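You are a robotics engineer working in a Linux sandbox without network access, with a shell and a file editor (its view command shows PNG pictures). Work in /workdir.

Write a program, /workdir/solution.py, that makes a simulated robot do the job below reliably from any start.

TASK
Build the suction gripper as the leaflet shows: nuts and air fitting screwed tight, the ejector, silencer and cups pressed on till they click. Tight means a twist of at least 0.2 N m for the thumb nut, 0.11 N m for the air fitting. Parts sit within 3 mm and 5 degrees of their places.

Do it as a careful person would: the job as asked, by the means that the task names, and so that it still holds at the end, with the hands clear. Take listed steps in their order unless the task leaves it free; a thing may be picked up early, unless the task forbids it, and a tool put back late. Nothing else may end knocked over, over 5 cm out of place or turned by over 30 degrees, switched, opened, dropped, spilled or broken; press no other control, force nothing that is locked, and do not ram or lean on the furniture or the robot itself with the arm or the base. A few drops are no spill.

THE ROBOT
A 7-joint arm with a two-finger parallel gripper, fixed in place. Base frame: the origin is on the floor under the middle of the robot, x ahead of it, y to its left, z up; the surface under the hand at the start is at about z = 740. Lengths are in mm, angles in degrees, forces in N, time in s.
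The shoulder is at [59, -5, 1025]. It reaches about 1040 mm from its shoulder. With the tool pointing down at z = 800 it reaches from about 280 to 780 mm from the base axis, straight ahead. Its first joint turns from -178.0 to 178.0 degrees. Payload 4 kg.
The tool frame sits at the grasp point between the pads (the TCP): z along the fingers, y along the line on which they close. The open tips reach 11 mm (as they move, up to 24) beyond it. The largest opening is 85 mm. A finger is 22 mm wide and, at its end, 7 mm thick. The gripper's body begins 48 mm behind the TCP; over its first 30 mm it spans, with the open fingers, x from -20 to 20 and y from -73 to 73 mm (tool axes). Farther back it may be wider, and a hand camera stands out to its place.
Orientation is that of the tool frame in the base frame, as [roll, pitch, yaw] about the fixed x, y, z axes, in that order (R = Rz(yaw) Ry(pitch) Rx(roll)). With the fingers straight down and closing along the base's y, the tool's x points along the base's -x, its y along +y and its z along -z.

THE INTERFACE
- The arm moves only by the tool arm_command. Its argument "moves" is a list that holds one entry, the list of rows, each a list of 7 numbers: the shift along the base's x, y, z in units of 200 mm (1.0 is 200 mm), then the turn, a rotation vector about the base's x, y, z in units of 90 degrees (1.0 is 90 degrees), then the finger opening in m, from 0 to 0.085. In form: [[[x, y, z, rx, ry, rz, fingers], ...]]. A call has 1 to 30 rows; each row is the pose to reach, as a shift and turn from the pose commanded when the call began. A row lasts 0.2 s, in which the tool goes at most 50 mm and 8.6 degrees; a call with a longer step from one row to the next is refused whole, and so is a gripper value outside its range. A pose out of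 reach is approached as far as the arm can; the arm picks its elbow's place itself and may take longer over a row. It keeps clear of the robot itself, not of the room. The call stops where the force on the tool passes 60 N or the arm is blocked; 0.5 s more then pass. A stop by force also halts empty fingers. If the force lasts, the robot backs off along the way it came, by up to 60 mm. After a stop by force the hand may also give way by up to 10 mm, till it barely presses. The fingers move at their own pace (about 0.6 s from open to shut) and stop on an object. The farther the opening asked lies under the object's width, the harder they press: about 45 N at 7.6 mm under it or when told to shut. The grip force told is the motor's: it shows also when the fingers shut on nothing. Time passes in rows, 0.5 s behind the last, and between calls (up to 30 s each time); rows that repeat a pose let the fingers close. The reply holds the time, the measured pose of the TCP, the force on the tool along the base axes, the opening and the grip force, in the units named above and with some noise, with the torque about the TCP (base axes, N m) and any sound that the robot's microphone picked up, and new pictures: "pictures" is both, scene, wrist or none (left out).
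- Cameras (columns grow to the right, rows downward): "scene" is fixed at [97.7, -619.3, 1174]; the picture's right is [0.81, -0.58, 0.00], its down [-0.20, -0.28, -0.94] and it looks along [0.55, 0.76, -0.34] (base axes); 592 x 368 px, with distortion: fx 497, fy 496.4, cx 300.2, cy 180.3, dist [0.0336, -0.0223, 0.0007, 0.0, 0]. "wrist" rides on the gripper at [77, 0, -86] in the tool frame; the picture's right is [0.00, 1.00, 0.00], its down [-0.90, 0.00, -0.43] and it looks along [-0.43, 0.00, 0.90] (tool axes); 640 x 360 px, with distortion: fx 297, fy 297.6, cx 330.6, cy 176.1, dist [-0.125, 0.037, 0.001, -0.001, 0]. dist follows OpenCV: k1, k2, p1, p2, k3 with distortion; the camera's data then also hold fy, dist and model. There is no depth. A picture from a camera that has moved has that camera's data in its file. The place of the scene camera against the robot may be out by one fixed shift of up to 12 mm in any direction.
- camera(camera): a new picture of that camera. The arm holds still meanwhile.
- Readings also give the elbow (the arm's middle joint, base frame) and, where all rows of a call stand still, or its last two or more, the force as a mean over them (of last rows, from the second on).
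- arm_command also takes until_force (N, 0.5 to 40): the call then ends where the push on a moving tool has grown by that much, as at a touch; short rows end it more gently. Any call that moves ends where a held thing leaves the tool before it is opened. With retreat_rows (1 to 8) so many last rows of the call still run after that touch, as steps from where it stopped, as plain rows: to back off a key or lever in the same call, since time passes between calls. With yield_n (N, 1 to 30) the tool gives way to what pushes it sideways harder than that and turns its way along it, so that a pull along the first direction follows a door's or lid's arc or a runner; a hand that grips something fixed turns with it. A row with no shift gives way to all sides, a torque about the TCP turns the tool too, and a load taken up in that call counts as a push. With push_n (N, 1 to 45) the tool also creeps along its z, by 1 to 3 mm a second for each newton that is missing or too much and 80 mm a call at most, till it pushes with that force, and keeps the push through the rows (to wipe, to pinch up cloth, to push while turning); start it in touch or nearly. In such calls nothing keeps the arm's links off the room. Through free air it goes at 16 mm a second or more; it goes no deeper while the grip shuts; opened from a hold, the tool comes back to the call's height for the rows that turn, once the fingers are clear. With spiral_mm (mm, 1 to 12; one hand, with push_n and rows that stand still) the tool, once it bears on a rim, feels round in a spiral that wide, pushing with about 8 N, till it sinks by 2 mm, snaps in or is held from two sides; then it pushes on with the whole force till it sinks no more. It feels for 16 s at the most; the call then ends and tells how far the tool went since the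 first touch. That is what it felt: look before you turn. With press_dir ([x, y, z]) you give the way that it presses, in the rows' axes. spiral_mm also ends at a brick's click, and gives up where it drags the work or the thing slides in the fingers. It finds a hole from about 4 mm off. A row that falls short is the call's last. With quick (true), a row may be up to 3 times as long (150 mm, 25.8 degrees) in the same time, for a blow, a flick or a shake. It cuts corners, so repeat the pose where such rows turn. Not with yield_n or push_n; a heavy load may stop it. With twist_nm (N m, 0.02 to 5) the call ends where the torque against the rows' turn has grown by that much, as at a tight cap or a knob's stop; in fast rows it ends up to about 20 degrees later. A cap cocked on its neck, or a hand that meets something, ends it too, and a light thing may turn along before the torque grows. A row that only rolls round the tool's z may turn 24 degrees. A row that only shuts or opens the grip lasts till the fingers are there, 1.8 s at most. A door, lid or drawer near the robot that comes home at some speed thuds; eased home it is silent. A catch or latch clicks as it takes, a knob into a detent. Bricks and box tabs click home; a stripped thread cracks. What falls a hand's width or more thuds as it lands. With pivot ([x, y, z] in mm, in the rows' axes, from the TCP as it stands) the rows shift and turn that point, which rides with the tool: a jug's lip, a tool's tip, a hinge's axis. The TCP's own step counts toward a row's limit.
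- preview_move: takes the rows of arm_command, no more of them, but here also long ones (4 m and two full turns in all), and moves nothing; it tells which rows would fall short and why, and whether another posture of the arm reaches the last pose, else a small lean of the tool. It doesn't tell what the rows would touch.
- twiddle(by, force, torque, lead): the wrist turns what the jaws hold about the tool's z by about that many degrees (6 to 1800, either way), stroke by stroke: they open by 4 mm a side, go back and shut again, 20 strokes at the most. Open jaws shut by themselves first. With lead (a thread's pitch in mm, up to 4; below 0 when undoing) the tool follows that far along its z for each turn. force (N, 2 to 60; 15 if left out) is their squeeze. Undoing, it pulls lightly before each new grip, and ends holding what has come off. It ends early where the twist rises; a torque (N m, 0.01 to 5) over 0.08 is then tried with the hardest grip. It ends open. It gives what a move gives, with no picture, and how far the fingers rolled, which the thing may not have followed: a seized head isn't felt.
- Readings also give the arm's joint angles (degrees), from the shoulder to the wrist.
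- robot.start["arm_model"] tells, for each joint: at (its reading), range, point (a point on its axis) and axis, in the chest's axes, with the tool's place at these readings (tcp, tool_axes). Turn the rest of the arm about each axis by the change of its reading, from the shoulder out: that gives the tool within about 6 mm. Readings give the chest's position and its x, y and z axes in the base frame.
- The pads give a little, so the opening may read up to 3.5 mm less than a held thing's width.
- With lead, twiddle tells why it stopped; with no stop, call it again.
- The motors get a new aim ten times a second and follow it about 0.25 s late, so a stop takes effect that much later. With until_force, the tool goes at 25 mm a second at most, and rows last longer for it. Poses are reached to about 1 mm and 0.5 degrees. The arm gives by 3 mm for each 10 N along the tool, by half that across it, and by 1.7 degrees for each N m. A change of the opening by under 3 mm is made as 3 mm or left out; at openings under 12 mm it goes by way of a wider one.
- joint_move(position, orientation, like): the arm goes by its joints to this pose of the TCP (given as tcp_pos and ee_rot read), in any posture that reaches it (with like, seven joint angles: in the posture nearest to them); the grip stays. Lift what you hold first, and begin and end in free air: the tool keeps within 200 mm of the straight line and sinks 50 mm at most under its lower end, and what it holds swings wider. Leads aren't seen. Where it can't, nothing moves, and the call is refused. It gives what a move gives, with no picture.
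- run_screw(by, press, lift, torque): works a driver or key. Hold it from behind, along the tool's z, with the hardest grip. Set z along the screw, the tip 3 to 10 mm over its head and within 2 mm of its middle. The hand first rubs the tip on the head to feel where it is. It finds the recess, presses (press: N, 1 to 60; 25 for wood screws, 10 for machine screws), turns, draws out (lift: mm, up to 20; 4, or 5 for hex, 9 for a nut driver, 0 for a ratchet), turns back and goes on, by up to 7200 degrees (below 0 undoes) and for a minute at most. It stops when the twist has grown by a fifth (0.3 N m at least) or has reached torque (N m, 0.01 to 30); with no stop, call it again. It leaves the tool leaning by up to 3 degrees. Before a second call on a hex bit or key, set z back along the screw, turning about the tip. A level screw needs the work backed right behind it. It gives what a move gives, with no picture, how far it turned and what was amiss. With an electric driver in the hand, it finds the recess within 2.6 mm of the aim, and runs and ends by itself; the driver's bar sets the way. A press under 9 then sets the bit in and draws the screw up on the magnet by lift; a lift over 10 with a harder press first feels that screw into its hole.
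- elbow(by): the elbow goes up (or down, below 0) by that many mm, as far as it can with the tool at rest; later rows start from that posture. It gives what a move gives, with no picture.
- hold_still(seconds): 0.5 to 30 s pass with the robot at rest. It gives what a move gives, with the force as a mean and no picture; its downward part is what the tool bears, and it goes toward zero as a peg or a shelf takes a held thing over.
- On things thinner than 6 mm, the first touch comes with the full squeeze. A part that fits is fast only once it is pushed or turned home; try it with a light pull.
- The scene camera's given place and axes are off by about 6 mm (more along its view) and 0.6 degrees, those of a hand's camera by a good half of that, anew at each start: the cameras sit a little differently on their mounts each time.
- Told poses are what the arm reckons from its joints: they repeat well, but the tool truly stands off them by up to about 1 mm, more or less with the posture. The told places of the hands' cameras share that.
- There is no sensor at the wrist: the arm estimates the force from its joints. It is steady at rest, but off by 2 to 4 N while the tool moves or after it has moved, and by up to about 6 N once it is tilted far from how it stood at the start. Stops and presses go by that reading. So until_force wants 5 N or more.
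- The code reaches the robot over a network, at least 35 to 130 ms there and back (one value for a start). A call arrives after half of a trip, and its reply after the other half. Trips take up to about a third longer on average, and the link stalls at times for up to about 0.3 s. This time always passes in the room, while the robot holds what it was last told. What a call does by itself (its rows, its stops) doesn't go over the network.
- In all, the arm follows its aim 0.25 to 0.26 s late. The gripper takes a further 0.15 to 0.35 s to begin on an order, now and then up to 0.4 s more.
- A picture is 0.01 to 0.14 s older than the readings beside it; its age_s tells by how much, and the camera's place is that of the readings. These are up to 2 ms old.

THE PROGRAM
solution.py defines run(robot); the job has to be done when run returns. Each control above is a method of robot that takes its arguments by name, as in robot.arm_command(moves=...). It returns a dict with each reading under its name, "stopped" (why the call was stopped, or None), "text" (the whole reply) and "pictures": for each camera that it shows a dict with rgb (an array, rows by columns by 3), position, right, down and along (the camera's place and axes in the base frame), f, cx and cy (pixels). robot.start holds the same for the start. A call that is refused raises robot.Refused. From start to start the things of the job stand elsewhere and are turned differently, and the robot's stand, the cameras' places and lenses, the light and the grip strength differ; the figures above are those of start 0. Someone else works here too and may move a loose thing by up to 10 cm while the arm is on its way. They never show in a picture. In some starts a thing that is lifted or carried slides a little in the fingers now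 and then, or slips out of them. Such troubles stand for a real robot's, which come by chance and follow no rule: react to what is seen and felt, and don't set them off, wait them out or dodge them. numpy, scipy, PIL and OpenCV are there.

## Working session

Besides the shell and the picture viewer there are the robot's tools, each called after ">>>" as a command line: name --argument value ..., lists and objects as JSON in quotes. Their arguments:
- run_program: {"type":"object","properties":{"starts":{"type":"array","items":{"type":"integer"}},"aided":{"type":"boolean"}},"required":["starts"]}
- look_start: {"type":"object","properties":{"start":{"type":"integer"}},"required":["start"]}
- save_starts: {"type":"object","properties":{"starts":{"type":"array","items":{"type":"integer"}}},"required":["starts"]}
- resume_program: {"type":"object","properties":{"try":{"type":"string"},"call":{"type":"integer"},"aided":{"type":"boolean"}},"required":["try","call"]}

Start 0 reads:
time_s: 0.0
tcp_pos: [481.2, 148.4, 1054.5]
ee_rot: [-179.9, 0.0, -179.9]
wrist_force: [0.0, 0.0, 0.0]
torque: [0.0, 0.0, 0.0]
grip_width: 85.2
grasp_force: 0.1
joint angles: [-10.8, 25.7, -47.3, 80.4, 18.9, 82.0, 143.8]
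elbow: [233.9, -40.8, 1406.1]
chest position: [0.1, 0.0, 1024.7]
chest axes: [[1.0, 0.0004, 0.0], [-0.0004, 1.0, 0.0], [0.0, 0.0, 1.0]]
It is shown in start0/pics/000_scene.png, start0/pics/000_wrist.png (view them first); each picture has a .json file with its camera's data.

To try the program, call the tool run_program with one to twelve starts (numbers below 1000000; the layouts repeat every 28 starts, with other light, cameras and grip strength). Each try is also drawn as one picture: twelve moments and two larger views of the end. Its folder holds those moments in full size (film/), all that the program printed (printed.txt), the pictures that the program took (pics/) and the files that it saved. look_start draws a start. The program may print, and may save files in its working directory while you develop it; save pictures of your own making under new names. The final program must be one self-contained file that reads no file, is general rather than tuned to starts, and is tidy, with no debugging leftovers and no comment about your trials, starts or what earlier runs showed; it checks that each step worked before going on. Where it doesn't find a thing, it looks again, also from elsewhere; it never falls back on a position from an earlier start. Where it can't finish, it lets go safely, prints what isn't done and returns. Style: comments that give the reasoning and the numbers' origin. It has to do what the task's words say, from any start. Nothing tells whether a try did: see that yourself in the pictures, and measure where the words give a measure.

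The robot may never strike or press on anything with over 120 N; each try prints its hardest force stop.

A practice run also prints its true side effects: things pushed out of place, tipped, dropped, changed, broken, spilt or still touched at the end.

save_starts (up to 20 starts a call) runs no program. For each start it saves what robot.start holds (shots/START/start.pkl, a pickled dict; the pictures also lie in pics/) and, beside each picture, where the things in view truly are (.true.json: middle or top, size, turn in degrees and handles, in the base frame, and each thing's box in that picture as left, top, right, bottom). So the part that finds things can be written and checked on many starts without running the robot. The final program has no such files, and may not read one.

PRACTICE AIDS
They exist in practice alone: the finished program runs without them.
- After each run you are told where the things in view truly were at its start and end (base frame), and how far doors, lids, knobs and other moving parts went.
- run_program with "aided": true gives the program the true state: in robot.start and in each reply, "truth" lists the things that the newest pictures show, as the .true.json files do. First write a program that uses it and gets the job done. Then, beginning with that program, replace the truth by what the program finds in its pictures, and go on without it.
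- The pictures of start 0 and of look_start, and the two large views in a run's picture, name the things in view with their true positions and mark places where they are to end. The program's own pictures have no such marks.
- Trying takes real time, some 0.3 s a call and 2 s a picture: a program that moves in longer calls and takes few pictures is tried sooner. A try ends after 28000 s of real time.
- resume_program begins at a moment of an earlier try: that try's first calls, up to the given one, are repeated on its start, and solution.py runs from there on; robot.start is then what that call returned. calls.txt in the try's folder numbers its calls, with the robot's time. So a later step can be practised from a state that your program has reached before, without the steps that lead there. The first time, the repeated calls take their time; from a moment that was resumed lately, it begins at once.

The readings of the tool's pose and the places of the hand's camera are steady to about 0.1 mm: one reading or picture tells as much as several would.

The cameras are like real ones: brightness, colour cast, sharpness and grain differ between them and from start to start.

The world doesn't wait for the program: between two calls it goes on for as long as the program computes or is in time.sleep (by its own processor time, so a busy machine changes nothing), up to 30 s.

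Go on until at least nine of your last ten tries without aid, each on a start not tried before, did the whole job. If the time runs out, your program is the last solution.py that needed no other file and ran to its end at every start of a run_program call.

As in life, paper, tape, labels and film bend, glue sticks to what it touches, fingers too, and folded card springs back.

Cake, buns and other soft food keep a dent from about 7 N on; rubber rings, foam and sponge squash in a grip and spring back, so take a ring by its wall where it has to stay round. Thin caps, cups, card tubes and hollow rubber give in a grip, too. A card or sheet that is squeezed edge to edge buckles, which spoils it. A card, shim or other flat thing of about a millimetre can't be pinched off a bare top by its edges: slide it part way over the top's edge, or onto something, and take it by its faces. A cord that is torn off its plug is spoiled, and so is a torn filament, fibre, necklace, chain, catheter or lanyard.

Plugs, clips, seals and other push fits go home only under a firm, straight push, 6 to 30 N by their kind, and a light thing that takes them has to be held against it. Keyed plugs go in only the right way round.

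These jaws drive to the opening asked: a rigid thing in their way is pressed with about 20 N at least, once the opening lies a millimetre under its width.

```bash
cd /workdir; ls -laR . | head -50; cat start0/pics/*.json; nproc; free -g; python3 -c "import cv2, scipy, numpy; print(cv2.__version__, scipy.__version__, numpy.__version__)"; pip list 2>/dev/null
```

```text
.:
total 16
drwxr-xr-x  4 agent agent 4096 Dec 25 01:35 .
drwxr-xr-x 22 root  root  4096 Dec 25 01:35 ..
drwxr-xr-x  2 agent agent 4096 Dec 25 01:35 pics
drwxr-xr-x  3 agent agent 4096 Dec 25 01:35 start0

./pics:
total 8
drwxr-xr-x 2 agent agent 4096 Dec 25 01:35 .
drwxr-xr-x 4 agent agent 4096 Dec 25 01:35 ..

./start0:
total 12
drwxr-xr-x 3 agent agent 4096 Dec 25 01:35 .
drwxr-xr-x 4 agent agent 4096 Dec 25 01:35 ..
drwxr-xr-x 2 agent agent 4096 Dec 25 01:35 pics

./start0/pics:
total 648
drwxr-xr-x 2 agent agent   4096 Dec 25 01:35 .
drwxr-xr-x 3 agent agent   4096 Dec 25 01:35 ..
-rw-r--r-- 1 agent agent    271 Jan  1  1970 000_scene.json
-rw-r--r-- 1 agent agent 323859 Jan  1  1970 000_scene.png
-rw-r--r-- 1 agent agent    269 Jan  1  1970 000_wrist.json
-rw-r--r-- 1 agent agent 319428 Jan  1  1970 000_wrist.png
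{"position": [97.7, -619.3, 1174.0], "right": [0.8144, -0.5804, 0.0], "down": [-0.1993, -0.2797, -0.9392], "along": [0.5451, 0.7648, -0.3435], "f": 497.0, "cx": 300.2, "cy": 180.3, "fy": 496.4, "dist": [0.0336, -0.0223, 0.0007, 0.0, 0], "model": "radial", "age_s": 0.028}{"position": [403.7, 147.7, 1140.7], "right": [-0.0025, 1.0, -0.002], "down": [0.9022, 0.0031, 0.4312], "along": [0.4313, -0.0008, -0.9022], "f": 297.0, "cx": 330.6, "cy": 176.1, "fy": 297.6, "dist": [-0.125, 0.037, 0.001, -0.001, 0], "model": "radial", "age_s": 0.034}2
               total        used        free      shared  buff/cache   available
Mem:               3           0           3           0           0           3
Swap:              0           0           0
4.12.0 1.16.1 2.3.5
```

View /workdir/start0/pics/000_scene.png

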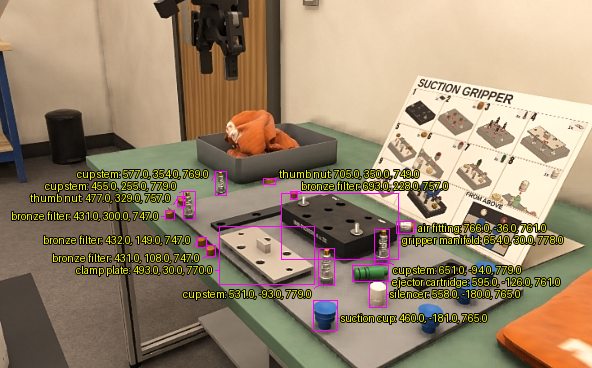

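View /workdir/start0/pics/000_wrist.png

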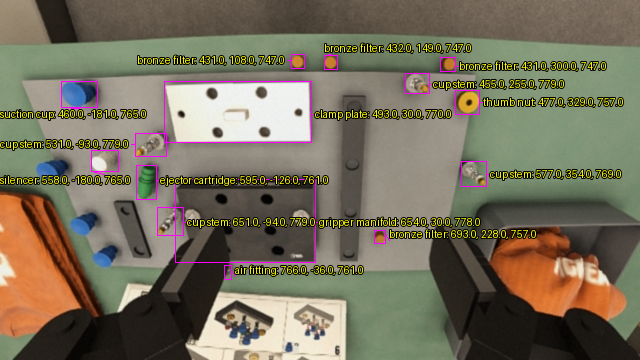

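>>> save_starts --starts '[0,1,2,3,4,5,6,7,8,9,10,11,12,13,14,15,16,17,18,19]'

```text
shots/0: start.pkl, pics/000_scene.true.json, pics/000_wrist.true.json
shots/1: start.pkl, pics/000_scene.true.json, pics/000_wrist.true.json
shots/2: start.pkl, pics/000_scene.true.json, pics/000_wrist.true.json
shots/3: start.pkl, pics/000_scene.true.json, pics/000_wrist.true.json
shots/4: start.pkl, pics/000_scene.true.json, pics/000_wrist.true.json
shots/5: start.pkl, pics/000_scene.true.json, pics/000_wrist.true.json
shots/6: start.pkl, pics/000_scene.true.json, pics/000_wrist.true.json
shots/7: start.pkl, pics/000_scene.true.json, pics/000_wrist.true.json
shots/8: start.pkl, pics/000_scene.true.json, pics/000_wrist.true.json
shots/9: start.pkl, pics/000_scene.true.json, pics/000_wrist.true.json
shots/10: start.pkl, pics/000_scene.true.json, pics/000_wrist.true.json
shots/11: start.pkl, pics/000_scene.true.json, pics/000_wrist.true.json
shots/12: start.pkl, pics/000_scene.true.json, pics/000_wrist.true.json
shots/13: start.pkl, pics/000_scene.true.json, pics/000_wrist.true.json
shots/14: start.pkl, pics/000_scene.true.json, pics/000_wrist.true.json
shots/15: start.pkl, pics/000_scene.true.json, pics/000_wrist.true.json
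shots/16: start.pkl, pics/000_scene.true.json, pics/000_wrist.true.json
shots/17: start.pkl, pics/000_scene.true.json, pics/000_wrist.true.json
shots/18: start.pkl, pics/000_scene.true.json, pics/000_wrist.true.json
shots/19: start.pkl, pics/000_scene.true.json, pics/000_wrist.true.json
```

>>> look_start --start 1

```text
time_s: 0.0
tcp_pos: [395.1, 235.0, 1112.2]
ee_rot: [-180.0, 0.0, -180.0]
wrist_force: [0.0, 0.0, 0.0]
torque: [0.0, 0.0, 0.0]
grip_width: 85.2
grasp_force: 0.1
joint angles: [26.9, 13.5, -10.5, 79.0, 2.4, 87.7, 142.7]
elbow: [149.0, 38.8, 1434.1]
chest position: [-0.1, -0.0, 1024.7]
chest axes: [[1.0, 0.0, 0.0], [0.0, 1.0, 0.0], [0.0, 0.0, 1.0]]
pictures: runs/002_start1/pics/000_scene.png, runs/002_start1/pics/000_wrist.png
```

```bash
cd /workdir; ls -R shots/0 runs; cat shots/0/pics/000_scene.true.json; echo; cat shots/0/pics/000_wrist.true.json; python3 -c "
import pickle
d=pickle.load(open('shots/0/start.pkl','rb'))
for k,v in d.items():
    if k=='pictures':
        for c,p in v.items(): print(c,{a:(b if a!='rgb' else b.shape) for a,b in p.items()})
    else: print(k,v)
"
```

```text
runs:
002_start1

runs/002_start1:
pics

runs/002_start1/pics:
000_scene.json
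000_scene.png
000_wrist.json
000_wrist.png

shots/0:
pics
start.pkl

shots/0/pics:
000_scene.json
000_scene.png
000_scene.true.json
000_wrist.json
000_wrist.png
000_wrist.true.json
{"time_s": 0.0, "things": [{"name": "gripper manifold", "centre": [654.0, 30.0, 778.0], "size": [190.0, 126.0, 57.0], "yaw": -90.0, "tilt": 0, "foot_top_z": [750.0, 807.0], "box": [281, 193, 398, 259]}, {"name": "bronze filter", "centre": [431.0, 300.0, 747.0], "size": [16.0, 16.0, 14.0], "yaw": 100.0, "tilt": 0, "foot_top_z": [740.0, 754.0], "box": [165, 210, 174, 219]}, {"name": "cup stem", "centre": [651.0, -94.0, 779.0], "size": [24.0, 24.0, 58.0], "yaw": 66.0, "tilt": 0, "foot_top_z": [750.0, 808.0], "box": [374, 229, 389, 263]}, {"name": "bronze filter", "centre": [693.0, 228.0, 757.0], "size": [16.0, 16.0, 14.0], "yaw": 151.0, "tilt": 0, "foot_top_z": [750.0, 764.0], "box": [290, 191, 297, 199]}, {"name": "cup stem", "centre": [531.0, -93.0, 779.0], "size": [24.0, 24.0, 58.0], "yaw": -131.0, "tilt": 0, "foot_top_z": [750.0, 808.0], "box": [318, 248, 334, 285]}, {"name": "bronze filter", "centre": [431.0, 108.0, 747.0], "size": [16.0, 16.0, 14.0], "yaw": -111.0, "tilt": 0, "foot_top_z": [740.0, 754.0], "box": [206, 245, 215, 256]}, {"name": "cup stem", "centre": [455.0, 255.0, 779.0], "size": [24.0, 24.0, 58.0], "yaw": 21.0, "tilt": 0, "foot_top_z": [750.0, 808.0], "box": [183, 191, 195, 219]}, {"name": "bronze filter", "centre": [432.0, 149.0, 747.0], "size": [16.0, 16.0, 14.0], "yaw": 57.0, "tilt": 0, "foot_top_z": [740.0, 754.0], "box": [197, 237, 206, 247]}, {"name": "cup stem", "centre": [577.0, 354.0, 769.0], "size": [24.0, 24.0, 58.0], "yaw": 102.0, "tilt": 0, "foot_top_z": [740.0, 798.0], "box": [215, 171, 226, 195]}, {"name": "clamp plate", "centre": [493.0, 30.0, 770.0], "size":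 [184.0, 76.0, 24.0], "yaw": -90.0, "tilt": 0, "foot_top_z": [758.0, 782.0], "box": [219, 226, 314, 284]}, {"name": "thumb nut", "centre": [705.0, 350.0, 749.0], "size": [27.0, 27.0, 14.0], "yaw": -33.0, "tilt": 20, "foot_top_z": [736.0, 762.0], "box": [263, 178, 275, 184]}, {"name": "thumb nut", "centre": [477.0, 329.0, 757.0], "size": [27.0, 27.0, 14.0], "yaw": -59.0, "tilt": 0, "foot_top_z": [750.0, 764.0], "box": [177, 196, 185, 206]}, {"name": "air fitting", "centre": [766.0, -36.0, 761.0], "size": [22.0, 22.0, 32.0], "yaw": -131.0, "tilt": 91, "foot_top_z": [748.0, 774.0], "box": [396, 221, 414, 233]}, {"name": "ejector cartridge", "centre": [595.0, -126.0, 761.0], "size": [22.0, 22.0, 55.0], "yaw": 65.0, "tilt": 90, "foot_top_z": [749.0, 773.0], "box": [352, 265, 388, 281]}, {"name": "silencer", "centre": [558.0, -180.0, 765.0], "size": [23.0, 23.0, 30.0], "yaw": -90.0, "tilt": 0, "foot_top_z": [750.0, 780.0], "box": [369, 281, 386, 307]}, {"name": "suction cup", "centre": [460.0, -181.0, 765.0], "size": [32.0, 32.0, 30.0], "yaw": 164.0, "tilt": 0, "foot_top_z": [750.0, 780.0], "box": [313, 300, 337, 330]}]}
{"time_s": 0.0, "things": [{"name": "gripper manifold", "centre": [654.0, 30.0, 778.0], "size": [190.0, 126.0, 57.0], "yaw": -90.0, "tilt": 0, "foot_top_z": [750.0, 807.0], "box": [175, 179, 315, 262]}, {"name": "bronze filter", "centre": [431.0, 300.0, 747.0], "size": [16.0, 16.0, 14.0], "yaw": 100.0, "tilt": 0, "foot_top_z": [740.0, 754.0], "box": [440, 57, 455, 71]}, {"name": "cup stem", "centre": [651.0, -94.0, 779.0], "size": [24.0, 24.0, 58.0], "yaw": 66.0, "tilt": 0, "foot_top_z": [750.0, 808.0], "box": [157, 207, 183, 235]}, {"name": "bronze filter", "centre": [693.0, 228.0, 757.0], "size": [16.0, 16.0, 14.0], "yaw": 151.0, "tilt": 0, "foot_top_z": [750.0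, 764.0], "box": [374, 230, 385, 243]}, {"name": "cup stem", "centre": [531.0, -93.0, 779.0], "size": [24.0, 24.0, 58.0], "yaw": -131.0, "tilt": 0, "foot_top_z": [750.0, 808.0], "box": [135, 133, 166, 156]}, {"name": "bronze filter", "centre": [431.0, 108.0, 747.0], "size": [16.0, 16.0, 14.0], "yaw": -111.0, "tilt": 0, "foot_top_z": [740.0, 754.0], "box": [291, 54, 304, 68]}, {"name": "cup stem", "centre": [455.0, 255.0, 779.0], "size": [24.0, 24.0, 58.0], "yaw": 21.0, "tilt": 0, "foot_top_z": [750.0, 808.0], "box": [405, 73, 429, 93]}, {"name": "bronze filter", "centre": [432.0, 149.0, 747.0], "size": [16.0, 16.0, 14.0], "yaw": 57.0, "tilt": 0, "foot_top_z": [740.0, 754.0], "box": [324, 55, 337, 69]}, {"name": "cup stem", "centre": [577.0, 354.0, 769.0], "size": [24.0, 24.0, 58.0], "yaw": 102.0, "tilt": 0, "foot_top_z": [740.0, 798.0], "box": [461, 161, 486, 186]}, {"name": "clamp plate", "centre": [493.0, 30.0, 770.0], "size": [184.0, 76.0, 24.0], "yaw": -90.0, "tilt": 0, "foot_top_z": [758.0, 782.0], "box": [164, 81, 311, 142]}, {"name": "thumb nut", "centre": [705.0, 350.0, 749.0], "size": [27.0, 27.0, 14.0], "yaw": -33.0, "tilt": 20, "foot_top_z": [736.0, 762.0]}, {"name": "thumb nut", "centre": [477.0, 329.0, 757.0], "size": [27.0, 27.0, 14.0], "yaw": -59.0, "tilt": 0, "foot_top_z": [750.0, 764.0], "box": [455, 90, 479, 114]}, {"name": "air fitting", "centre": [766.0, -36.0, 761.0], "size": [22.0, 22.0, 32.0], "yaw": -131.0, "tilt": 91, "foot_top_z": [748.0, 774.0], "box": [224, 265, 231, 279]}, {"name": "ejector cartridge", "centre": [595.0, -126.0, 761.0], "size": [22.0, 22.0, 55.0], "yaw": 65.0, "tilt": 90, "foot_top_z": [749.0, 773.0], "box": [136, 165, 156, 199]}, {"name": "silencer", "centre": [558.0, -180.0, 765.0], "size": [23.0, 23.0, 30.0], "yaw": -90.0,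 "tilt": 0, "foot_top_z": [750.0, 780.0], "box": [91, 150, 118, 171]}, {"name": "suction cup", "centre": [460.0, -181.0, 765.0], "size": [32.0, 32.0, 30.0], "yaw": 164.0, "tilt": 0, "foot_top_z": [750.0, 780.0], "box": [61, 81, 97, 107]}]}stopped None
text time_s: 0.0
tcp_pos: [481.2, 148.4, 1054.5]
ee_rot: [-179.9, 0.0, -179.9]
wrist_force: [0.0, 0.0, 0.0]
torque: [0.0, 0.0, 0.0]
grip_width: 85.2
grasp_force: 0.1
joint angles: [-10.8, 25.7, -47.3, 80.4, 18.9, 82.0, 143.8]
elbow: [233.9, -40.8, 1406.1]
chest position: [0.1, 0.0, 1024.7]
chest axes: [[1.0, 0.0004, 0.0], [-0.0004, 1.0, 0.0], [0.0, 0.0, 1.0]]
time_s 0.0
tcp_pos [481.2, 148.4, 1054.5]
ee_rot [-179.9, 0.0, -179.9]
wrist_force [0.0, 0.0, 0.0]
torque [0.0, 0.0, 0.0]
grip_width 85.2
grasp_force 0.1
joint angles [-10.8, 25.7, -47.3, 80.4, 18.9, 82.0, 143.8]
elbow [233.9, -40.8, 1406.1]
chest position [0.1, 0.0, 1024.7]
chest axes [[1.0, 0.0004, 0.0], [-0.0004, 1.0, 0.0], [0.0, 0.0, 1.0]]
scene {'position': array([  97.7, -619.3, 1174. ]), 'right': array([ 0.8144, -0.5804,  0.    ]), 'down': array([-0.1993, -0.2797, -0.9392]), 'along': array([ 0.5451,  0.7648, -0.3435]), 'f': 497.0, 'cx': 300.2, 'cy': 180.3, 'fy': 496.4, 'dist': array([ 0.0336, -0.0223,  0.0007,  0.    ,  0.    ]), 'model': 'radial', 'age_s': 0.028, 'rgb': (368, 592, 3)}
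wrist {'position': array([ 403.7,  147.7, 1140.7]), 'right': array([-0.0025,  1.    , -0.002 ]), 'down': array([0.9022, 0.0031, 0.4312]), 'along': array([ 4.313e-01, -8.000e-04, -9.022e-01]), 'f': 297.0, 'cx': 330.6, 'cy': 176.1, 'fy': 297.6, 'dist': array([-0.125,  0.037,  0.001, -0.001,  0.   ]), 'model': 'radial', 'age_s': 0.034, 'rgb': (360, 640, 3)}
arm_model {'at': [-10.79, 25.7, -47.31, 80.41, 18.87, 82.02, 143.8], 'range': [[-175.0, 175.0], [-126.0, 126.0], [-175.0, 175.0], [2.0, 145.0], [-175.0, 175.0], [-117.0, 117.0], [-175.0, 175.0]], 'point': [[60.0, 0.0, -128.4], [59.0, -5.3, 0.0], [147.4, -28.6, 189.6], [233.7, -40.6, 381.2], [396.8, 86.5, 354.1], [481.2, 148.6, 339.3], [481.1, 148.5, 171.8]], 'axis': [[0.0, 0.0, 1.0], [0.1871, 0.9823, 0.0], [-0.4259, 0.0811, -0.9011], [-0.5237, 0.79, 0.3187], [-0.7984, -0.5857, 0.1397], [-0.5917, 0.8062, -0.0017], [-0.0002, 0.0019, 1.0]], 'slides': [False, False, False, False, False, False, False], 'tcp': [481.2, 148.2, 29.8], 'tool_axes': [[-1.0, -0.0014, -0.0002], [-0.0014, 1.0, -0.0019], [0.0002, -0.0019, -1.0]]}
```

View /workdir/runs/002_start1/pics/000_scene.png

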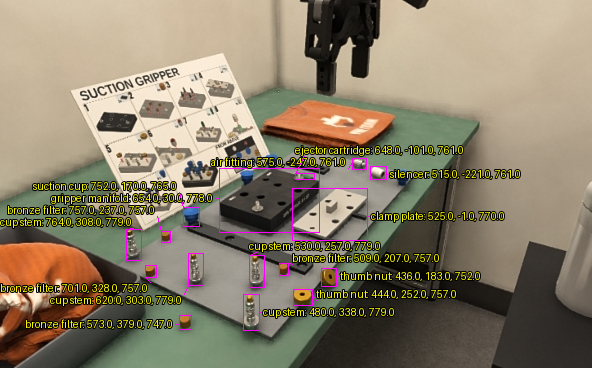

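View /workdir/runs/002_start1/pics/000_wrist.png

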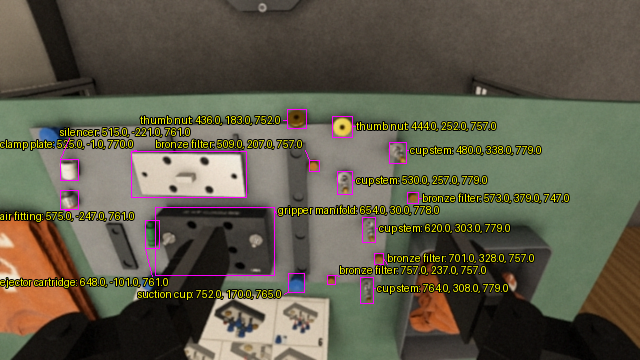

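```bash
cd /workdir; mkdir -p tmp; cat > tmp/mont.py <<'E'
import pickle,numpy as np,cv2,sys
for cam in ['scene','wrist']:
  for g in range(0,20,6):
    ims=[]
    for s in range(g,min(g+6,20)):
        d=pickle.load(open(f'shots/{s}/start.pkl','rb'))
        im=d['pictures'][cam]['rgb'][:,:,::-1].copy()
        cv2.putText(im,str(s),(5,25),0,0.8,(0,255,255),2)
        ims.append(im)
    while len(ims)<6: ims.append(ims[0]*0)
    cv2.imwrite(f'tmp/m_{cam}_{g}.png',np.vstack([np.hstack(ims[i:i+2]) for i in (0,2,4)]))
E
python3 tmp/mont.py
python3 - <<'E'
import json,pickle
for s in range(20):
    th={}
    for c in ['scene','wrist']:
        for t in json.load(open(f'/workdir/shots/{s}/pics/000_{c}.true.json'))['things']:
            th[(t['name'],tuple(t['centre']))]=t
    d=pickle.load(open(f'/workdir/shots/{s}/start.pkl','rb'))
    print('==',s,d['tcp_pos'],d['ee_rot'],d['pictures']['scene']['position'],d['pictures']['wrist']['f'], d['chest position'])
    print('; '.join(f"{k[0].split()[-1]} {[int(v) for v in k[1]]} y{int(t['yaw'])} t{t['tilt']}" for k,t in sorted(th.items())))
E
```

```text
== 0 [481.2, 148.4, 1054.5] [-179.9, 0.0, -179.9] [  97.7 -619.3 1174. ] 297.0 [0.1, 0.0, 1024.7]
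fitting [766, -36, 761] y-131 t91; filter [431, 108, 747] y-111 t0; filter [431, 300, 747] y100 t0; filter [432, 149, 747] y57 t0; filter [693, 228, 757] y151 t0; plate [493, 30, 770] y-90 t0; stem [455, 255, 779] y21 t0; stem [531, -93, 779] y-131 t0; stem [577, 354, 769] y102 t0; stem [651, -94, 779] y66 t0; cartridge [595, -126, 761] y65 t90; manifold [654, 30, 778] y-90 t0; silencer [558, -180, 765] y-90 t0; cup [460, -181, 765] y164 t0; nut [477, 329, 757] y-59 t0; nut [705, 350, 749] y-33 t20
== 1 [395.1, 235.0, 1112.2] [-180.0, 0.0, -180.0] [ 146.   748.7 1267.7] 297.0 [-0.1, -0.0, 1024.7]
fitting [575, -247, 761] y157 t90; filter [509, 207, 757] y92 t0; filter [573, 379, 747] y-84 t180; filter [701, 328, 757] y-19 t0; filter [757, 237, 757] y76 t0; plate [525, -1, 770] y89 t0; stem [480, 338, 779] y147 t0; stem [530, 257, 779] y-42 t0; stem [620, 303, 779] y71 t0; stem [764, 308, 779] y-50 t0; cartridge [648, -101, 761] y-8 t90; manifold [654, 30, 778] y-90 t0; silencer [515, -221, 761] y166 t90; cup [752, 170, 765] y-128 t0; nut [436, 183, 752] y-125 t47; nut [444, 252, 757] y-41 t0
== 2 [458.3, -34.9, 1041.0] [-179.9, 0.0, 179.9] [ 149.1  838.6 1146.6] 297.0 [0.1, 0.1, 1024.9]
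fitting [564, -149, 761] y47 t90; filter [566, 158, 757] y109 t0; filter [704, 258, 757] y-169 t0; filter [712, -34, 757] y-149 t0; filter [727, 163, 750] y15 t45; plate [438, -17, 770] y-89 t0; stem [390, 238, 779] y174 t0; stem [423, 364, 749] y38 t99; stem [478, 172, 779] y1 t0; stem [598, 271, 779] y99 t0; cartridge [770, -305, 751] y179 t90; manifold [582, 1, 778] y-99 t0; silencer [465, -143, 761] y-72 t90; cup [711, -84, 765] y61 t0; nut [486, 313, 747] y-44 t0; nut [628, 190, 757] y-160 t0
== 3 [301.9, -347.0, 1104.9] [180.0, 0.0, 180.0] [  17.5  754.1 1208.9] 297.0 [0.0, -0.1, 1024.7]
fitting [715, -225, 761] y85 t90; filter [469, 245, 757] y89 t0; filter [505, 306, 747] y103 t0; filter [522, 240, 757] y167 t0; filter [670, 238, 757] y-76 t0; plate [443, -20, 770] y-90 t0; stem [380, 141, 769] y-137 t0; stem [472, 98, 779] y-99 t0; stem [700, 73, 779] y-27 t0; stem [710, 244, 779] y173 t0; cartridge [779, -348, 751] y-59 t90; manifold [604, -20, 778] y-90 t0; silencer [584, -159, 761] y-5 t90; cup [713, -17, 765] y-154 t0; nut [436, 297, 753] y-5 t54; nut [555, 201, 757] y72 t0
== 4 [484.5, 51.6, 1008.1] [180.0, 0.1, -180.0] [  24.3  871.  1139.5] 297.0 [0.2, 0.1, 1024.7]
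fitting [426, 46, 751] y-40 t90; filter [435, 391, 747] y119 t0; filter [565, 228, 757] y-61 t0; filter [574, 391, 757] y-180 t0; filter [673, 361, 757] y21 t0; plate [472, 194, 770] y91 t0; stem [561, 84, 779] y176 t0; stem [590, 35, 779] y-70 t0; stem [658, 468, 779] y78 t0; stem [730, 506, 769] y-76 t0; cartridge [614, -98, 761] y141 t90; manifold [654, 180, 778] y-90 t0; silencer [715, -69, 761] y130 t90; cup [741, 7, 765] y-91 t0; nut [516, 478, 757] y-48 t0; nut [571, 465, 757] y-62 t0
== 5 [367.8, 274.9, 1103.3] [179.9, 0.0, -179.9] [ -52.4  742.1 1202.3] 297.0 [0.0, 0.1, 1024.7]
fitting [806, -164, 751] y-41 t90; filter [559, 47, 757] y-24 t0; filter [563, 130, 757] y40 t0; filter [591, 341, 757] y-128 t0; filter [711, 299, 757] y-79 t0; plate [495, 217, 770] y90 t0; stem [425, 74, 769] y-27 t0; stem [473, 370, 779] y-33 t0; stem [660, 358, 779] y69 t0; stem [772, 113, 779] y151 t0; cartridge [583, -116, 761] y101 t90; manifold [654, 80, 778] y-90 t0; silencer [597, -73, 762] y-46 t90; cup [713, -89, 765] y178 t0; nut [523, 372, 757] y23 t0; nut [732, 350, 757] y-19 t0
== 6 [424.7, 176.8, 1046.7] [180.0, 0.0, -179.9] [  43.3  768.6 1281. ] 297.0 [0.0, 0.0, 1024.8]
fitting [674, -202, 761] y-33 t90; filter [424, 399, 747] y-6 t0; filter [490, 269, 757] y14 t0; filter [693, 167, 757] y-127 t0; filter [718, 14, 757] y-31 t0; plate [443, 80, 770] y-90 t0; stem [409, 265, 779] y149 t0; stem [704, 86, 779] y88 t0; stem [783, 286, 753] y-90 t86; stem [793, 373, 749] y84 t99; cartridge [415, -167, 761] y59 t90; manifold [604, 80, 778] y-90 t0; silencer [615, -92, 761] y81 t90; cup [497, -65, 765] y-91 t0; nut [383, 320, 749] y52 t20; nut [517, 387, 757] y-44 t0
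== 7 [531.8, -112.6, 1022.0] [-180.0, 0.0, -180.0] [ -15.8  677.7 1148.8] 297.0 [-0.1, -0.0, 1024.9]
fitting [793, -260, 751] y79 t90; filter [527, 332, 747] y-61 t180; filter [528, 95, 757] y-104 t0; filter [563, 251, 757] y66 t0; filter [605, 243, 757] y64 t0; plate [493, -20, 770] y-90 t0; stem [468, 234, 779] y91 t0; stem [620, 195, 779] y143 t0; stem [668, 157, 779] y94 t0; stem [743, 266, 779] y-58 t0; cartridge [484, -170, 761] y-92 t90; manifold [654, -20, 778] y-90 t0; silencer [563, 91, 761] y174 t90; cup [755, 63, 765] y-48 t0; nut [477, 289, 757] y-20 t0; nut [649, 305, 754] y0 t90
== 8 [201.8, 420.7, 1082.3] [180.0, 0.0, -180.0] [  92.2  854.9 1259.6] 297.0 [0.1, 0.0, 1024.7]
fitting [609, 39, 761] y3 t90; filter [441, 535, 747] y-115 t180; filter [481, 316, 757] y97 t0; filter [661, 294, 757] y54 t0; filter [705, 394, 757] y-36 t0; plate [444, 191, 770] y-91 t0; stem [385, 390, 769] y-6 t0; stem [540, 416, 779] y91 t0; stem [558, 465, 779] y-72 t0; stem [712, 295, 779] y-83 t0; cartridge [706, -16, 761] y73 t90; manifold [600, 153, 778] y1 t0; silencer [545, 275, 761] y100 t90; cup [613, -99, 765] y-138 t0; nut [593, 292, 757] y-29 t0; nut [661, 490, 757] y-43 t0
== 9 [443.3, -140.1, 1098.4] [-180.0, 0.0, 180.0] [ -70.1  833.8 1235.9] 297.0 [0.1, 0.1, 1024.8]
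fitting [413, -80, 761] y-152 t90; filter [434, 392, 757] y72 t0; filter [645, 343, 757] y176 t0; filter [652, 450, 747] y-82 t0; filter [698, 426, 757] y-21 t0; plate [399, 106, 767] y-88 t23; stem [517, 494, 749] y36 t99; stem [599, 465, 766] y3 t45; stem [710, 299, 779] y-66 t0; stem [716, 197, 779] y-121 t0; cartridge [691, -144, 761] y-34 t90; manifold [604, 130, 778] y-90 t0; silencer [470, -131, 762] y-29 t90; cup [641, -136, 765] y26 t0; nut [512, 122, 757] y-75 t0; nut [516, 367, 757] y-105 t0
== 10 [427.6, -168.5, 1102.1] [-180.0, 0.0, -180.0] [ 318.4  893.2 1229.8] 297.0 [0.1, -0.1, 1024.8]
fitting [682, -170, 761] y28 t90; filter [402, 362, 757] y167 t0; filter [409, 202, 757] y36 t0; filter [594, 363, 757] y88 t0; filter [682, 327, 757] y-30 t0; plate [443, 80, 770] y-90 t0; stem [381, 325, 769] y85 t0; stem [454, 378, 779] y115 t0; stem [475, 303, 779] y-149 t0; stem [668, 413, 768] y10 t47; cartridge [766, -74, 751] y177 t90; manifold [604, 80, 778] y-90 t0; silencer [714, -117, 761] y123 t90; cup [478, -138, 765] y178 t0; nut [507, 362, 757] y-123 t0; nut [711, 150, 757] y-124 t0
== 11 [320.7, -329.5, 1106.3] [-179.9, 0.0, -180.0] [   3.6  618.6 1276.7] 297.0 [-0.0, -0.0, 1024.9]
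fitting [660, -302, 761] y86 t90; filter [607, 307, 747] y-141 t0; filter [696, 256, 757] y165 t0; filter [701, 203, 757] y117 t0; filter [713, 299, 747] y-18 t0; plate [465, -40, 770] y95 t0; stem [426, 165, 769] y110 t0; stem [452, 87, 779] y57 t0; stem [529, 105, 779] y-19 t0; stem [760, 253, 779] y-77 t0; cartridge [455, -273, 761] y133 t90; manifold [654, -20, 778] y-90 t0; silencer [586, -177, 761] y-165 t90; cup [485, -201, 765] y-47 t0; nut [503, 234, 757] y160 t0; nut [636, 223, 757] y-2 t0
== 12 [364.5, 279.7, 1104.5] [180.0, -0.1, 180.0] [ -58.3  837.9 1223.5] 297.0 [-0.1, 0.1, 1024.7]
fitting [466, 125, 761] y51 t90; filter [328, 307, 748] y-90 t90; filter [420, 452, 747] y-48 t0; filter [563, 453, 748] y-180 t90; filter [660, 388, 757] y175 t0; plate [393, 130, 770] y-90 t0; stem [346, 409, 779] y-10 t0; stem [472, 335, 779] y-6 t0; stem [497, 494, 749] y22 t99; stem [530, 4, 779] y148 t0; cartridge [663, 133, 761] y138 t90; manifold [554, 130, 778] y-90 t0; silencer [310, -9, 752] y-150 t90; cup [384, -62, 765] y-52 t0; nut [569, 363, 757] y104 t0; nut [662, 307, 757] y159 t0
== 13 [360.9, -285.3, 1006.3] [180.0, 0.0, 179.9] [-187.4  993.4 1355.6] 297.0 [0.0, 0.0, 1024.9]
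fitting [371, -11, 751] y126 t90; filter [505, 167, 757] y-141 t0; filter [513, 64, 757] y90 t0; filter [621, 321, 757] y53 t0; filter [625, 363, 757] y-56 t0; plate [443, 80, 770] y-90 t0; stem [378, 77, 769] y-11 t0; stem [521, 105, 779] y-16 t0; stem [575, 301, 779] y53 t0; stem [701, 348, 779] y127 t0; cartridge [423, -82, 761] y-43 t90; manifold [626, 85, 778] y100 t0; silencer [659, -208, 761] y-68 t90; cup [530, -77, 765] y150 t0; nut [386, 200, 752] y175 t50; nut [418, 376, 757] y16 t0
== 14 [445.2, -114.3, 1063.4] [180.0, 0.1, -179.9] [ -52.1  920.1 1190.7] 297.0 [-0.3, 0.0, 1024.7]
fitting [432, -20, 761] y4 t90; filter [398, 374, 757] y32 t0; filter [525, 449, 757] y-60 t0; filter [590, 452, 757] y-23 t0; filter [689, 405, 757] y-170 t0; plate [420, 200, 770] y85 t0; stem [477, 554, 749] y-165 t99; stem [522, 304, 779] y-158 t0; stem [531, 549, 749] y175 t99; stem [563, 396, 779] y-11 t0; cartridge [449, 52, 761] y11 t90; manifold [604, 180, 778] y-90 t0; silencer [838, -69, 752] y169 t90; cup [719, 223, 765] y91 t0; nut [653, 451, 757] y-165 t0; nut [698, 270, 757] y-38 t0
== 15 [403.3, 220.3, 1097.1] [-180.0, -0.1, -179.9] [ 537.6  992.3 1274.2] 297.0 [-0.1, 0.0, 1024.8]
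fitting [611, -17, 761] y-59 t90; filter [451, 365, 748] y63 t90; filter [689, 223, 757] y116 t0; filter [727, 234, 757] y176 t0; filter [795, 209, 757] y-54 t0; plate [543, 130, 770] y-90 t0; stem [498, 303, 779] y70 t0; stem [506, 434, 779] y152 t0; stem [538, 252, 779] y52 t0; stem [795, 419, 779] y31 t0; cartridge [472, -11, 754] y-138 t101; manifold [719, 99, 778] y171 t0; silencer [637, -91, 762] y176 t90; cup [879, -163, 755] y-176 t180; nut [569, 413, 757] y-124 t0; nut [710, 392, 757] y38 t0
== 16 [324.2, 325.9, 1041.5] [180.0, 0.0, -179.9] [ 402.6  832.8 1276. ] 297.0 [0.1, -0.0, 1024.8]
fitting [643, -136, 761] y11 t90; filter [581, 148, 757] y-177 t0; filter [622, 314, 757] y88 t0; filter [652, 227, 757] y153 t0; filter [750, 147, 757] y173 t0; plate [526, 29, 770] y-78 t0; stem [539, 353, 769] y91 t0; stem [587, 358, 769] y-12 t0; stem [769, 289, 779] y-38 t0; stem [807, 167, 779] y-168 t0; cartridge [797, -266, 761] y2 t90; manifold [743, 20, 778] y-91 t0; silencer [813, -191, 761] y162 t90; cup [573, -103, 765] y-174 t0; nut [486, 323, 753] y-149 t51; nut [732, 233, 757] y-74 t0
== 17 [450.0, 96.7, 1061.3] [180.0, 0.1, -180.0] [-113.   884.  1084.5] 297.0 [-0.2, 0.1, 1024.7]
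fitting [353, -36, 761] y-14 t90; filter [327, 416, 747] y-169 t0; filter [397, 488, 757] y129 t0; filter [632, 300, 757] y172 t0; filter [687, 422, 748] y90 t90; plate [375, 126, 770] y90 t0; stem [328, 332, 769] y-6 t0; stem [477, 476, 779] y49 t0; stem [541, 305, 779] y147 t0; stem [672, 359, 779] y-121 t0; cartridge [698, 212, 751] y-151 t90; manifold [554, 180, 778] y-90 t0; silencer [711, -40, 751] y74 t90; cup [452, 205, 765] y-9 t0; nut [394, 281, 757] y-122 t0; nut [461, 146, 757] y169 t0
== 18 [436.5, -145.7, 1063.0] [-179.9, 0.1, -179.7] [ 133.9 -659.9 1084.4] 297.0 [-0.1, 0.1, 1024.7]
fitting [575, -275, 761] y70 t90; filter [428, 64, 747] y141 t0; filter [561, -8, 757] y-180 t0; filter [605, 302, 757] y39 t0; filter [689, 228, 757] y-137 t0; plate [493, 30, 770] y-90 t0; stem [459, 327, 779] y-67 t0; stem [639, 261, 779] y-178 t0; stem [747, 283, 779] y-74 t0; stem [757, 19, 779] y87 t0; cartridge [587, -221, 761] y66 t90; manifold [654, 30, 778] y-90 t0; silencer [649, -239, 761] y-9 t90; cup [513, -144, 765] y144 t0; nut [506, 291, 757] y-170 t0; nut [562, 350, 749] y92 t20
== 19 [461.7, -171.4, 1034.3] [180.0, 0.0, -180.0] [-168.6  755.9 1129.6] 297.0 [0.1, -0.0, 1024.8]
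fitting [665, 114, 761] y-77 t90; filter [346, 436, 757] y6 t0; filter [355, 97, 757] y-49 t0; filter [360, 31, 757] y-92 t0; filter [663, 319, 757] y-93 t0; plate [426, 157, 770] y-91 t0; stem [326, 215, 769] y18 t0; stem [365, -54, 779] y14 t0; stem [387, 435, 779] y-59 t0; stem [582, 433, 779] y-116 t0; cartridge [667, 63, 761] y118 t90; manifold [554, 130, 778] y-90 t0; silencer [649, -48, 761] y123 t90; cup [657, 259, 765] y-58 t0; nut [333, 158, 749] y-176 t21; nut [373, 347, 757] y-17 t0
```

View /workdir/tmp/m_scene_0.png

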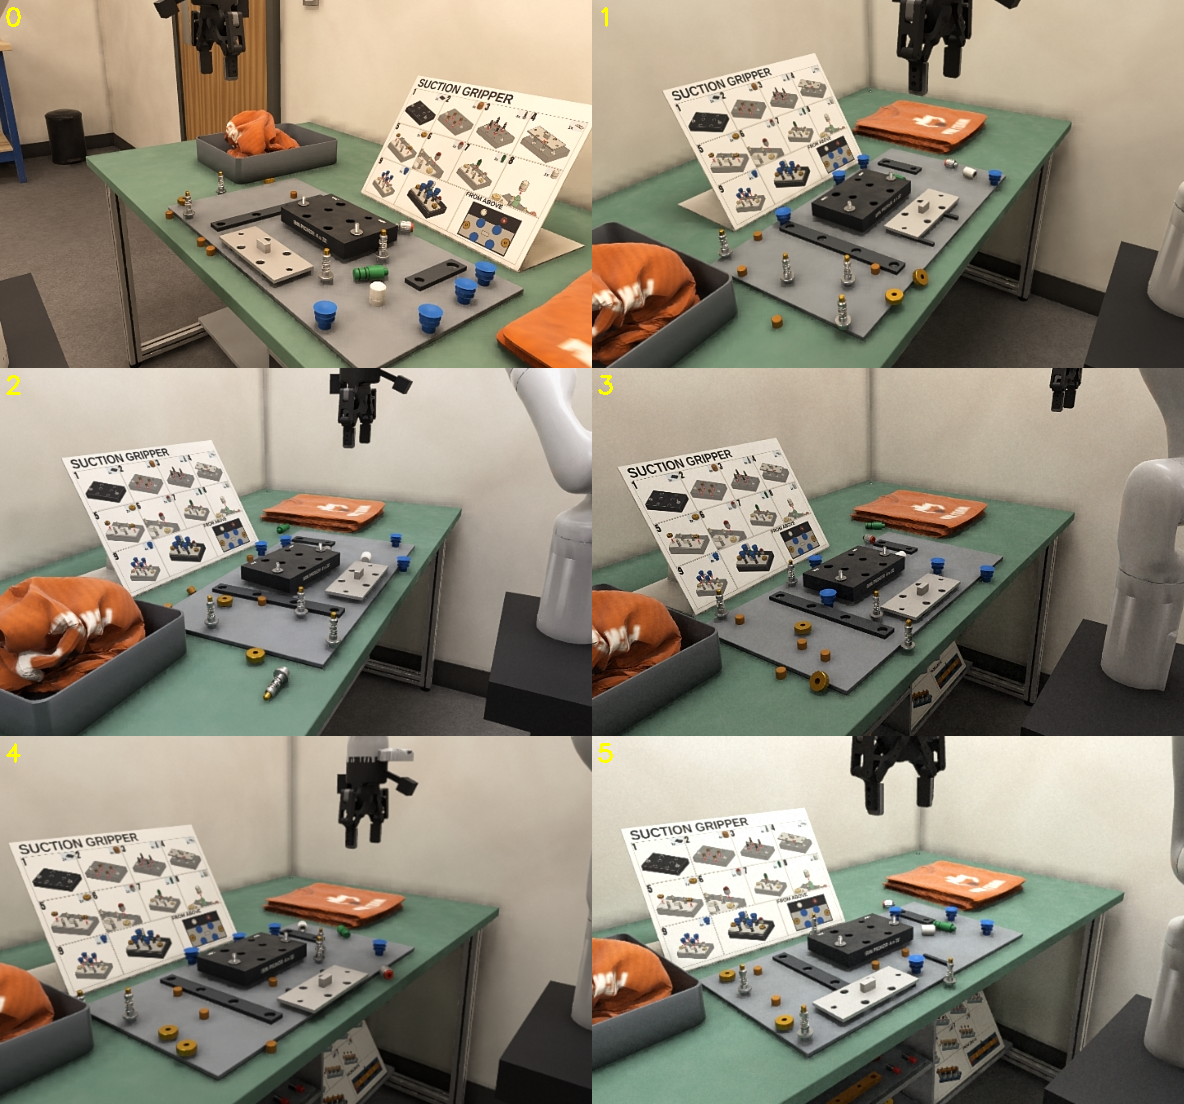

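```bash
cd /workdir; cat > solution.py <<'E'
import numpy as np, cv2
from scipy.spatial.transform import Rotation as Rot
def RM(e): return Rot.from_euler('xyz',e,degrees=True).as_matrix()
class Arm:
    def __init__(s,robot):
        s.r=robot; s.p=np.array(robot.start['tcp_pos'],float); s.R=RM(robot.start['ee_rot']); s.g=0.085
    def go(s,p,R,pictures='none'):
        p=np.array(p,float)
        while True:
            d=p-s.p; rv=Rot.from_matrix(R@s.R.T).as_rotvec(degrees=True)
            n=max(1,int(np.ceil(max(np.linalg.norm(d)/45,np.linalg.norm(rv)/8))))
            m=min(n,29)
            rows=[list(d*(i+1)/n/200)+list(rv*(i+1)/n/90)+[s.g] for i in range(m)]
            rows.append(rows[-1])
            o=s.r.arm_command(moves=[rows],pictures=pictures if m==n else 'none')
            s.p=s.p+d*m/n; s.R=Rot.from_rotvec(rv*m/n,degrees=True).as_matrix()@s.R
            if m==n: break
        print(o['text']); return o
def run(robot):
    a=Arm(robot)
    R0=RM([180,0,180])
    def look(cam,pitch,yaw=0):
        R=Rot.from_euler('z',yaw,degrees=True).as_matrix()@Rot.from_euler('y',-pitch,degrees=True).as_matrix()@R0
        p=np.array(cam)-R@np.array([77,0,-86])
        a.go(p,R); o=robot.camera(camera='wrist'); print(o.keys())
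    look([620,0,1000],35)
    for z in (1000,940,880):
        for y in (-90,0,90):
            look([700+(z-880)*0.5,y,z+30],35)
    look([600,30,1000],-15)
E
```

```text
(no output)
```

>>> run_program --starts '[0]'

```text
start 0: the program ran to its end; ended at 19 s after 22 calls; force stops 0; side effects: none; picture: runs/003_start0/film.png
truly, at the start (base frame, mm): gripper manifold middle [654.0, 30.0, 778.0], turned -90.0 degrees; bronze filter middle [431.0, 300.0, 747.0], turned 100.0 degrees; cup stem middle [651.0, -94.0, 779.0], turned 66.0 degrees; bronze filter middle [693.0, 228.0, 757.0], turned 151.0 degrees; cup stem middle [531.0, -93.0, 779.0], turned -131.0 degrees; bronze filter middle [431.0, 108.0, 747.0], turned -111.0 degrees; cup stem middle [455.0, 255.0, 779.0], turned 21.0 degrees; bronze filter middle [432.0, 149.0, 747.0], turned 57.0 degrees; cup stem middle [577.0, 354.0, 769.0], turned 102.0 degrees; clamp plate middle [493.0, 30.0, 770.0], turned -90.0 degrees; thumb nut middle [705.0, 350.0, 749.0], turned -33.0 degrees; thumb nut middle [477.0, 329.0, 757.0], turned -59.0 degrees; air fitting middle [766.0, -36.0, 761.0], turned -131.0 degrees; ejector cartridge middle [595.0, -126.0, 761.0], turned 65.0 degrees; silencer middle [558.0, -180.0, 765.0], turned -90.0 degrees; suction cup middle [460.0, -181.0, 765.0], turned 164.0 degrees
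truly, at the end (base frame, mm): gripper manifold middle [654.0, 30.0, 778.0], turned -90.0 degrees; bronze filter middle [431.0, 300.0, 747.0], turned 100.0 degrees; cup stem middle [651.0, -94.0, 779.0], turned 66.0 degrees; bronze filter middle [693.0, 228.0, 757.0], turned 151.0 degrees; cup stem middle [531.0, -93.0, 779.0], turned -131.0 degrees; bronze filter middle [431.0, 108.0, 747.0], turned -111.0 degrees; cup stem middle [455.0, 255.0, 779.0], turned 21.0 degrees; bronze filter middle [432.0, 149.0, 747.0], turned 57.0 degrees; cup stem middle [577.0, 354.0, 769.0], turned 102.0 degrees; clamp plate middle [493.0, 30.0, 770.0], turned -90.0 degrees; thumb nut middle [705.0, 350.0, 749.0], turned -33.0 degrees; thumb nut middle [477.0, 329.0, 757.0], turned -59.0 degrees; air fitting middle [766.0, -36.0, 761.0], turned -131.0 degrees; ejector cartridge middle [595.0, -126.0, 761.0], turned 65.0 degrees; silencer middle [558.0, -180.0, 765.0], turned -90.0 degrees; suction cup middle [460.0, -181.0, 765.0], turned 164.0 degrees
sition: [0.1, 0.0, 1024.7]
chest axes: [[1.0, 0.0001, 0.0], [-0.0001, 1.0, 0.0], [0.0, 0.0, 1.0]]
dict_keys(['stopped', 'text', 'taken', 'pictures'])
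time_s: 11.5
tcp_pos: [842.4, 90.1, 943.8]
ee_rot: [-179.9, 35.2, -179.9]
wrist_force: [-0.4, -0.4, 0.2]
torque: [0.06, 0.05, 0.11]
grip_width: 85.2
grasp_force: 0.1
joint angles: [-4.6, 52.1, -30.5, 60.5, 44.4, 41.9, 146.1]
elbow: [388.9, -32.0, 1286.1]
joints allow a turn about the tool's z of: [360.0, -30.0]
chest position: [0.1, 0.0, 1024.7]
chest axes: [[1.0, 0.0001, 0.0], [-0.0001, 1.0, 0.0], [0.0, 0.0, 1.0]]
dict_keys(['stopped', 'text', 'taken', 'pictures'])
time_s: 13.5
tcp_pos: [812.4, -90.6, 883.6]
ee_rot: [180.0, 35.2, -180.0]
wrist_force: [-1.2, -0.3, -0.8]
torque: [0.01, -0.2, 0.1]
grip_width: 85.2
grasp_force: 0.1
joint angles: [-25.9, 53.6, -34.7, 72.7, 44.9, 29.0, 158.2]
elbow: [360.2, -153.0, 1277.0]
joints allow a turn about the tool's z of: [360.0, -30.0]
chest position: [0.1, 0.0, 1024.7]
chest axes: [[1.0, -0.0001, 0.0], [0.0001, 1.0, 0.0], [0.0, 0.0, 1.0]]
dict_keys(['stopped', 'text', 'taken', 'pictures'])
time_s: 14.9
tcp_pos: [812.2, 0.0, 884.0]
ee_rot: [-179.9, 35.2, -179.9]
wrist_force: [-0.5, -0.6, 0.8]
torque: [0.08, 0.06, 0.14]
grip_width: 85.2
grasp_force: 0.0
joint angles: [-14.6, 51.3, -28.6, 74.7, 47.0, 28.1, 146.4]
elbow: [374.0, -88.0, 1289.9]
joints allow a turn about the tool's z of: [360.0, -40.0]
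chest position: [0.1, 0.0, 1024.7]
chest axes: [[1.0, 0.0001, 0.0], [-0.0001, 1.0, 0.0], [0.0, 0.0, 1.0]]
dict_keys(['stopped', 'text', 'taken', 'pictures'])
time_s: 16.4
tcp_pos: [812.8, 89.6, 883.7]
ee_rot: [-179.9, 35.1, -179.9]
wrist_force: [0.7, -0.3, 0.4]
torque: [0.12, 0.05, 0.05]
grip_width: 85.2
grasp_force: 0.1
joint angles: [-3.3, 51.2, -24.1, 72.9, 48.5, 30.3, 136.8]
elbow: [385.1, -25.1, 1290.8]
joints allow a turn about the tool's z of: [360.0, -50.0]
chest position: [0.1, 0.0, 1024.7]
chest axes: [[1.0, 0.0001, 0.0], [-0.0001, 1.0, 0.0], [0.0, 0.0, 1.0]]
dict_keys(['stopped', 'text', 'taken', 'pictures'])
time_s: 18.8
tcp_pos: [652.3, 29.9, 897.0]
ee_rot: [-180.0, -15.0, -179.9]
wrist_force: [1.2, -0.6, 0.5]
torque: [-0.02, 0.18, 0.11]
grip_width: 85.2
grasp_force: 0.1
joint angles: [-7.0, 63.0, -35.6, 37.8, 27.7, 99.7, 165.9]
elbow: [430.0, -52.2, 1219.1]
joints allow a turn about the tool's z of: [360.0, -10.0]
chest position: [0.1, 0.0, 1024.7]
chest axes: [[1.0, 0.0, 0.0], [0.0, 1.0, 0.0], [0.0, 0.0, 1.0]]
dict_keys(['stopped', 'text', 'taken', 'pictures'])
```

```bash
cd /workdir; ls -R runs/003_start0 | head -70; cat runs/003_start0/calls.txt | head; cat > tmp/grid.py <<'E'
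import sys,cv2,numpy as np
# grid.py out cols scale files...
out,cols,sc=sys.argv[1],int(sys.argv[2]),float(sys.argv[3])
ims=[]
for f in sys.argv[4:]:
    im=cv2.imread(f); im=cv2.resize(im,None,fx=sc,fy=sc,interpolation=cv2.INTER_CUBIC if sc>1 else cv2.INTER_AREA)
    cv2.putText(im,f.split('/')[-1][:-4],(3,14),0,0.5,(0,255,255),1); ims.append(im)
h=max(i.shape[0] for i in ims); w=max(i.shape[1] for i in ims)
ims=[cv2.copyMakeBorder(i,0,h-i.shape[0],0,w-i.shape[1],0) for i in ims]
while len(ims)%cols: ims.append(ims[0]*0)
cv2.imwrite(out,np.vstack([np.hstack(ims[i:i+cols]) for i in range(0,len(ims),cols)]))
E
python3 tmp/grid.py tmp/a.png 3 0.6 runs/003_start0/pics/*wrist.png
```

```text
runs/003_start0:
calls.txt
film
film.png
pics
printed.txt
solution.py

runs/003_start0/film:
00_0s.png
01_0s.png
02_5s.png
03_5s.png
04_5s.png
05_12s.png
06_12s.png
07_19s.png
08_19s.png
09_19s.png
10_19s.png
11_19s.png

runs/003_start0/pics:
000_scene.json
000_scene.png
000_wrist.json
000_wrist.png
002_wrist.json
002_wrist.png
004_wrist.json
004_wrist.png
007_wrist.json
007_wrist.png
009_wrist.json
009_wrist.png
011_wrist.json
011_wrist.png
013_wrist.json
013_wrist.png
016_wrist.json
016_wrist.png
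018_wrist.json
018_wrist.png
020_wrist.json
020_wrist.png
022_wrist.json
022_wrist.png
025_wrist.json
025_wrist.png
1 2.2 s arm_command
2 2.3 s camera
3 4.0 s arm_command
4 4.1 s camera
5 5.3 s arm_command
6 5.5 s camera
7 6.7 s arm_command
8 6.8 s camera
9 8.8 s arm_command
10 8.9 s camera
```

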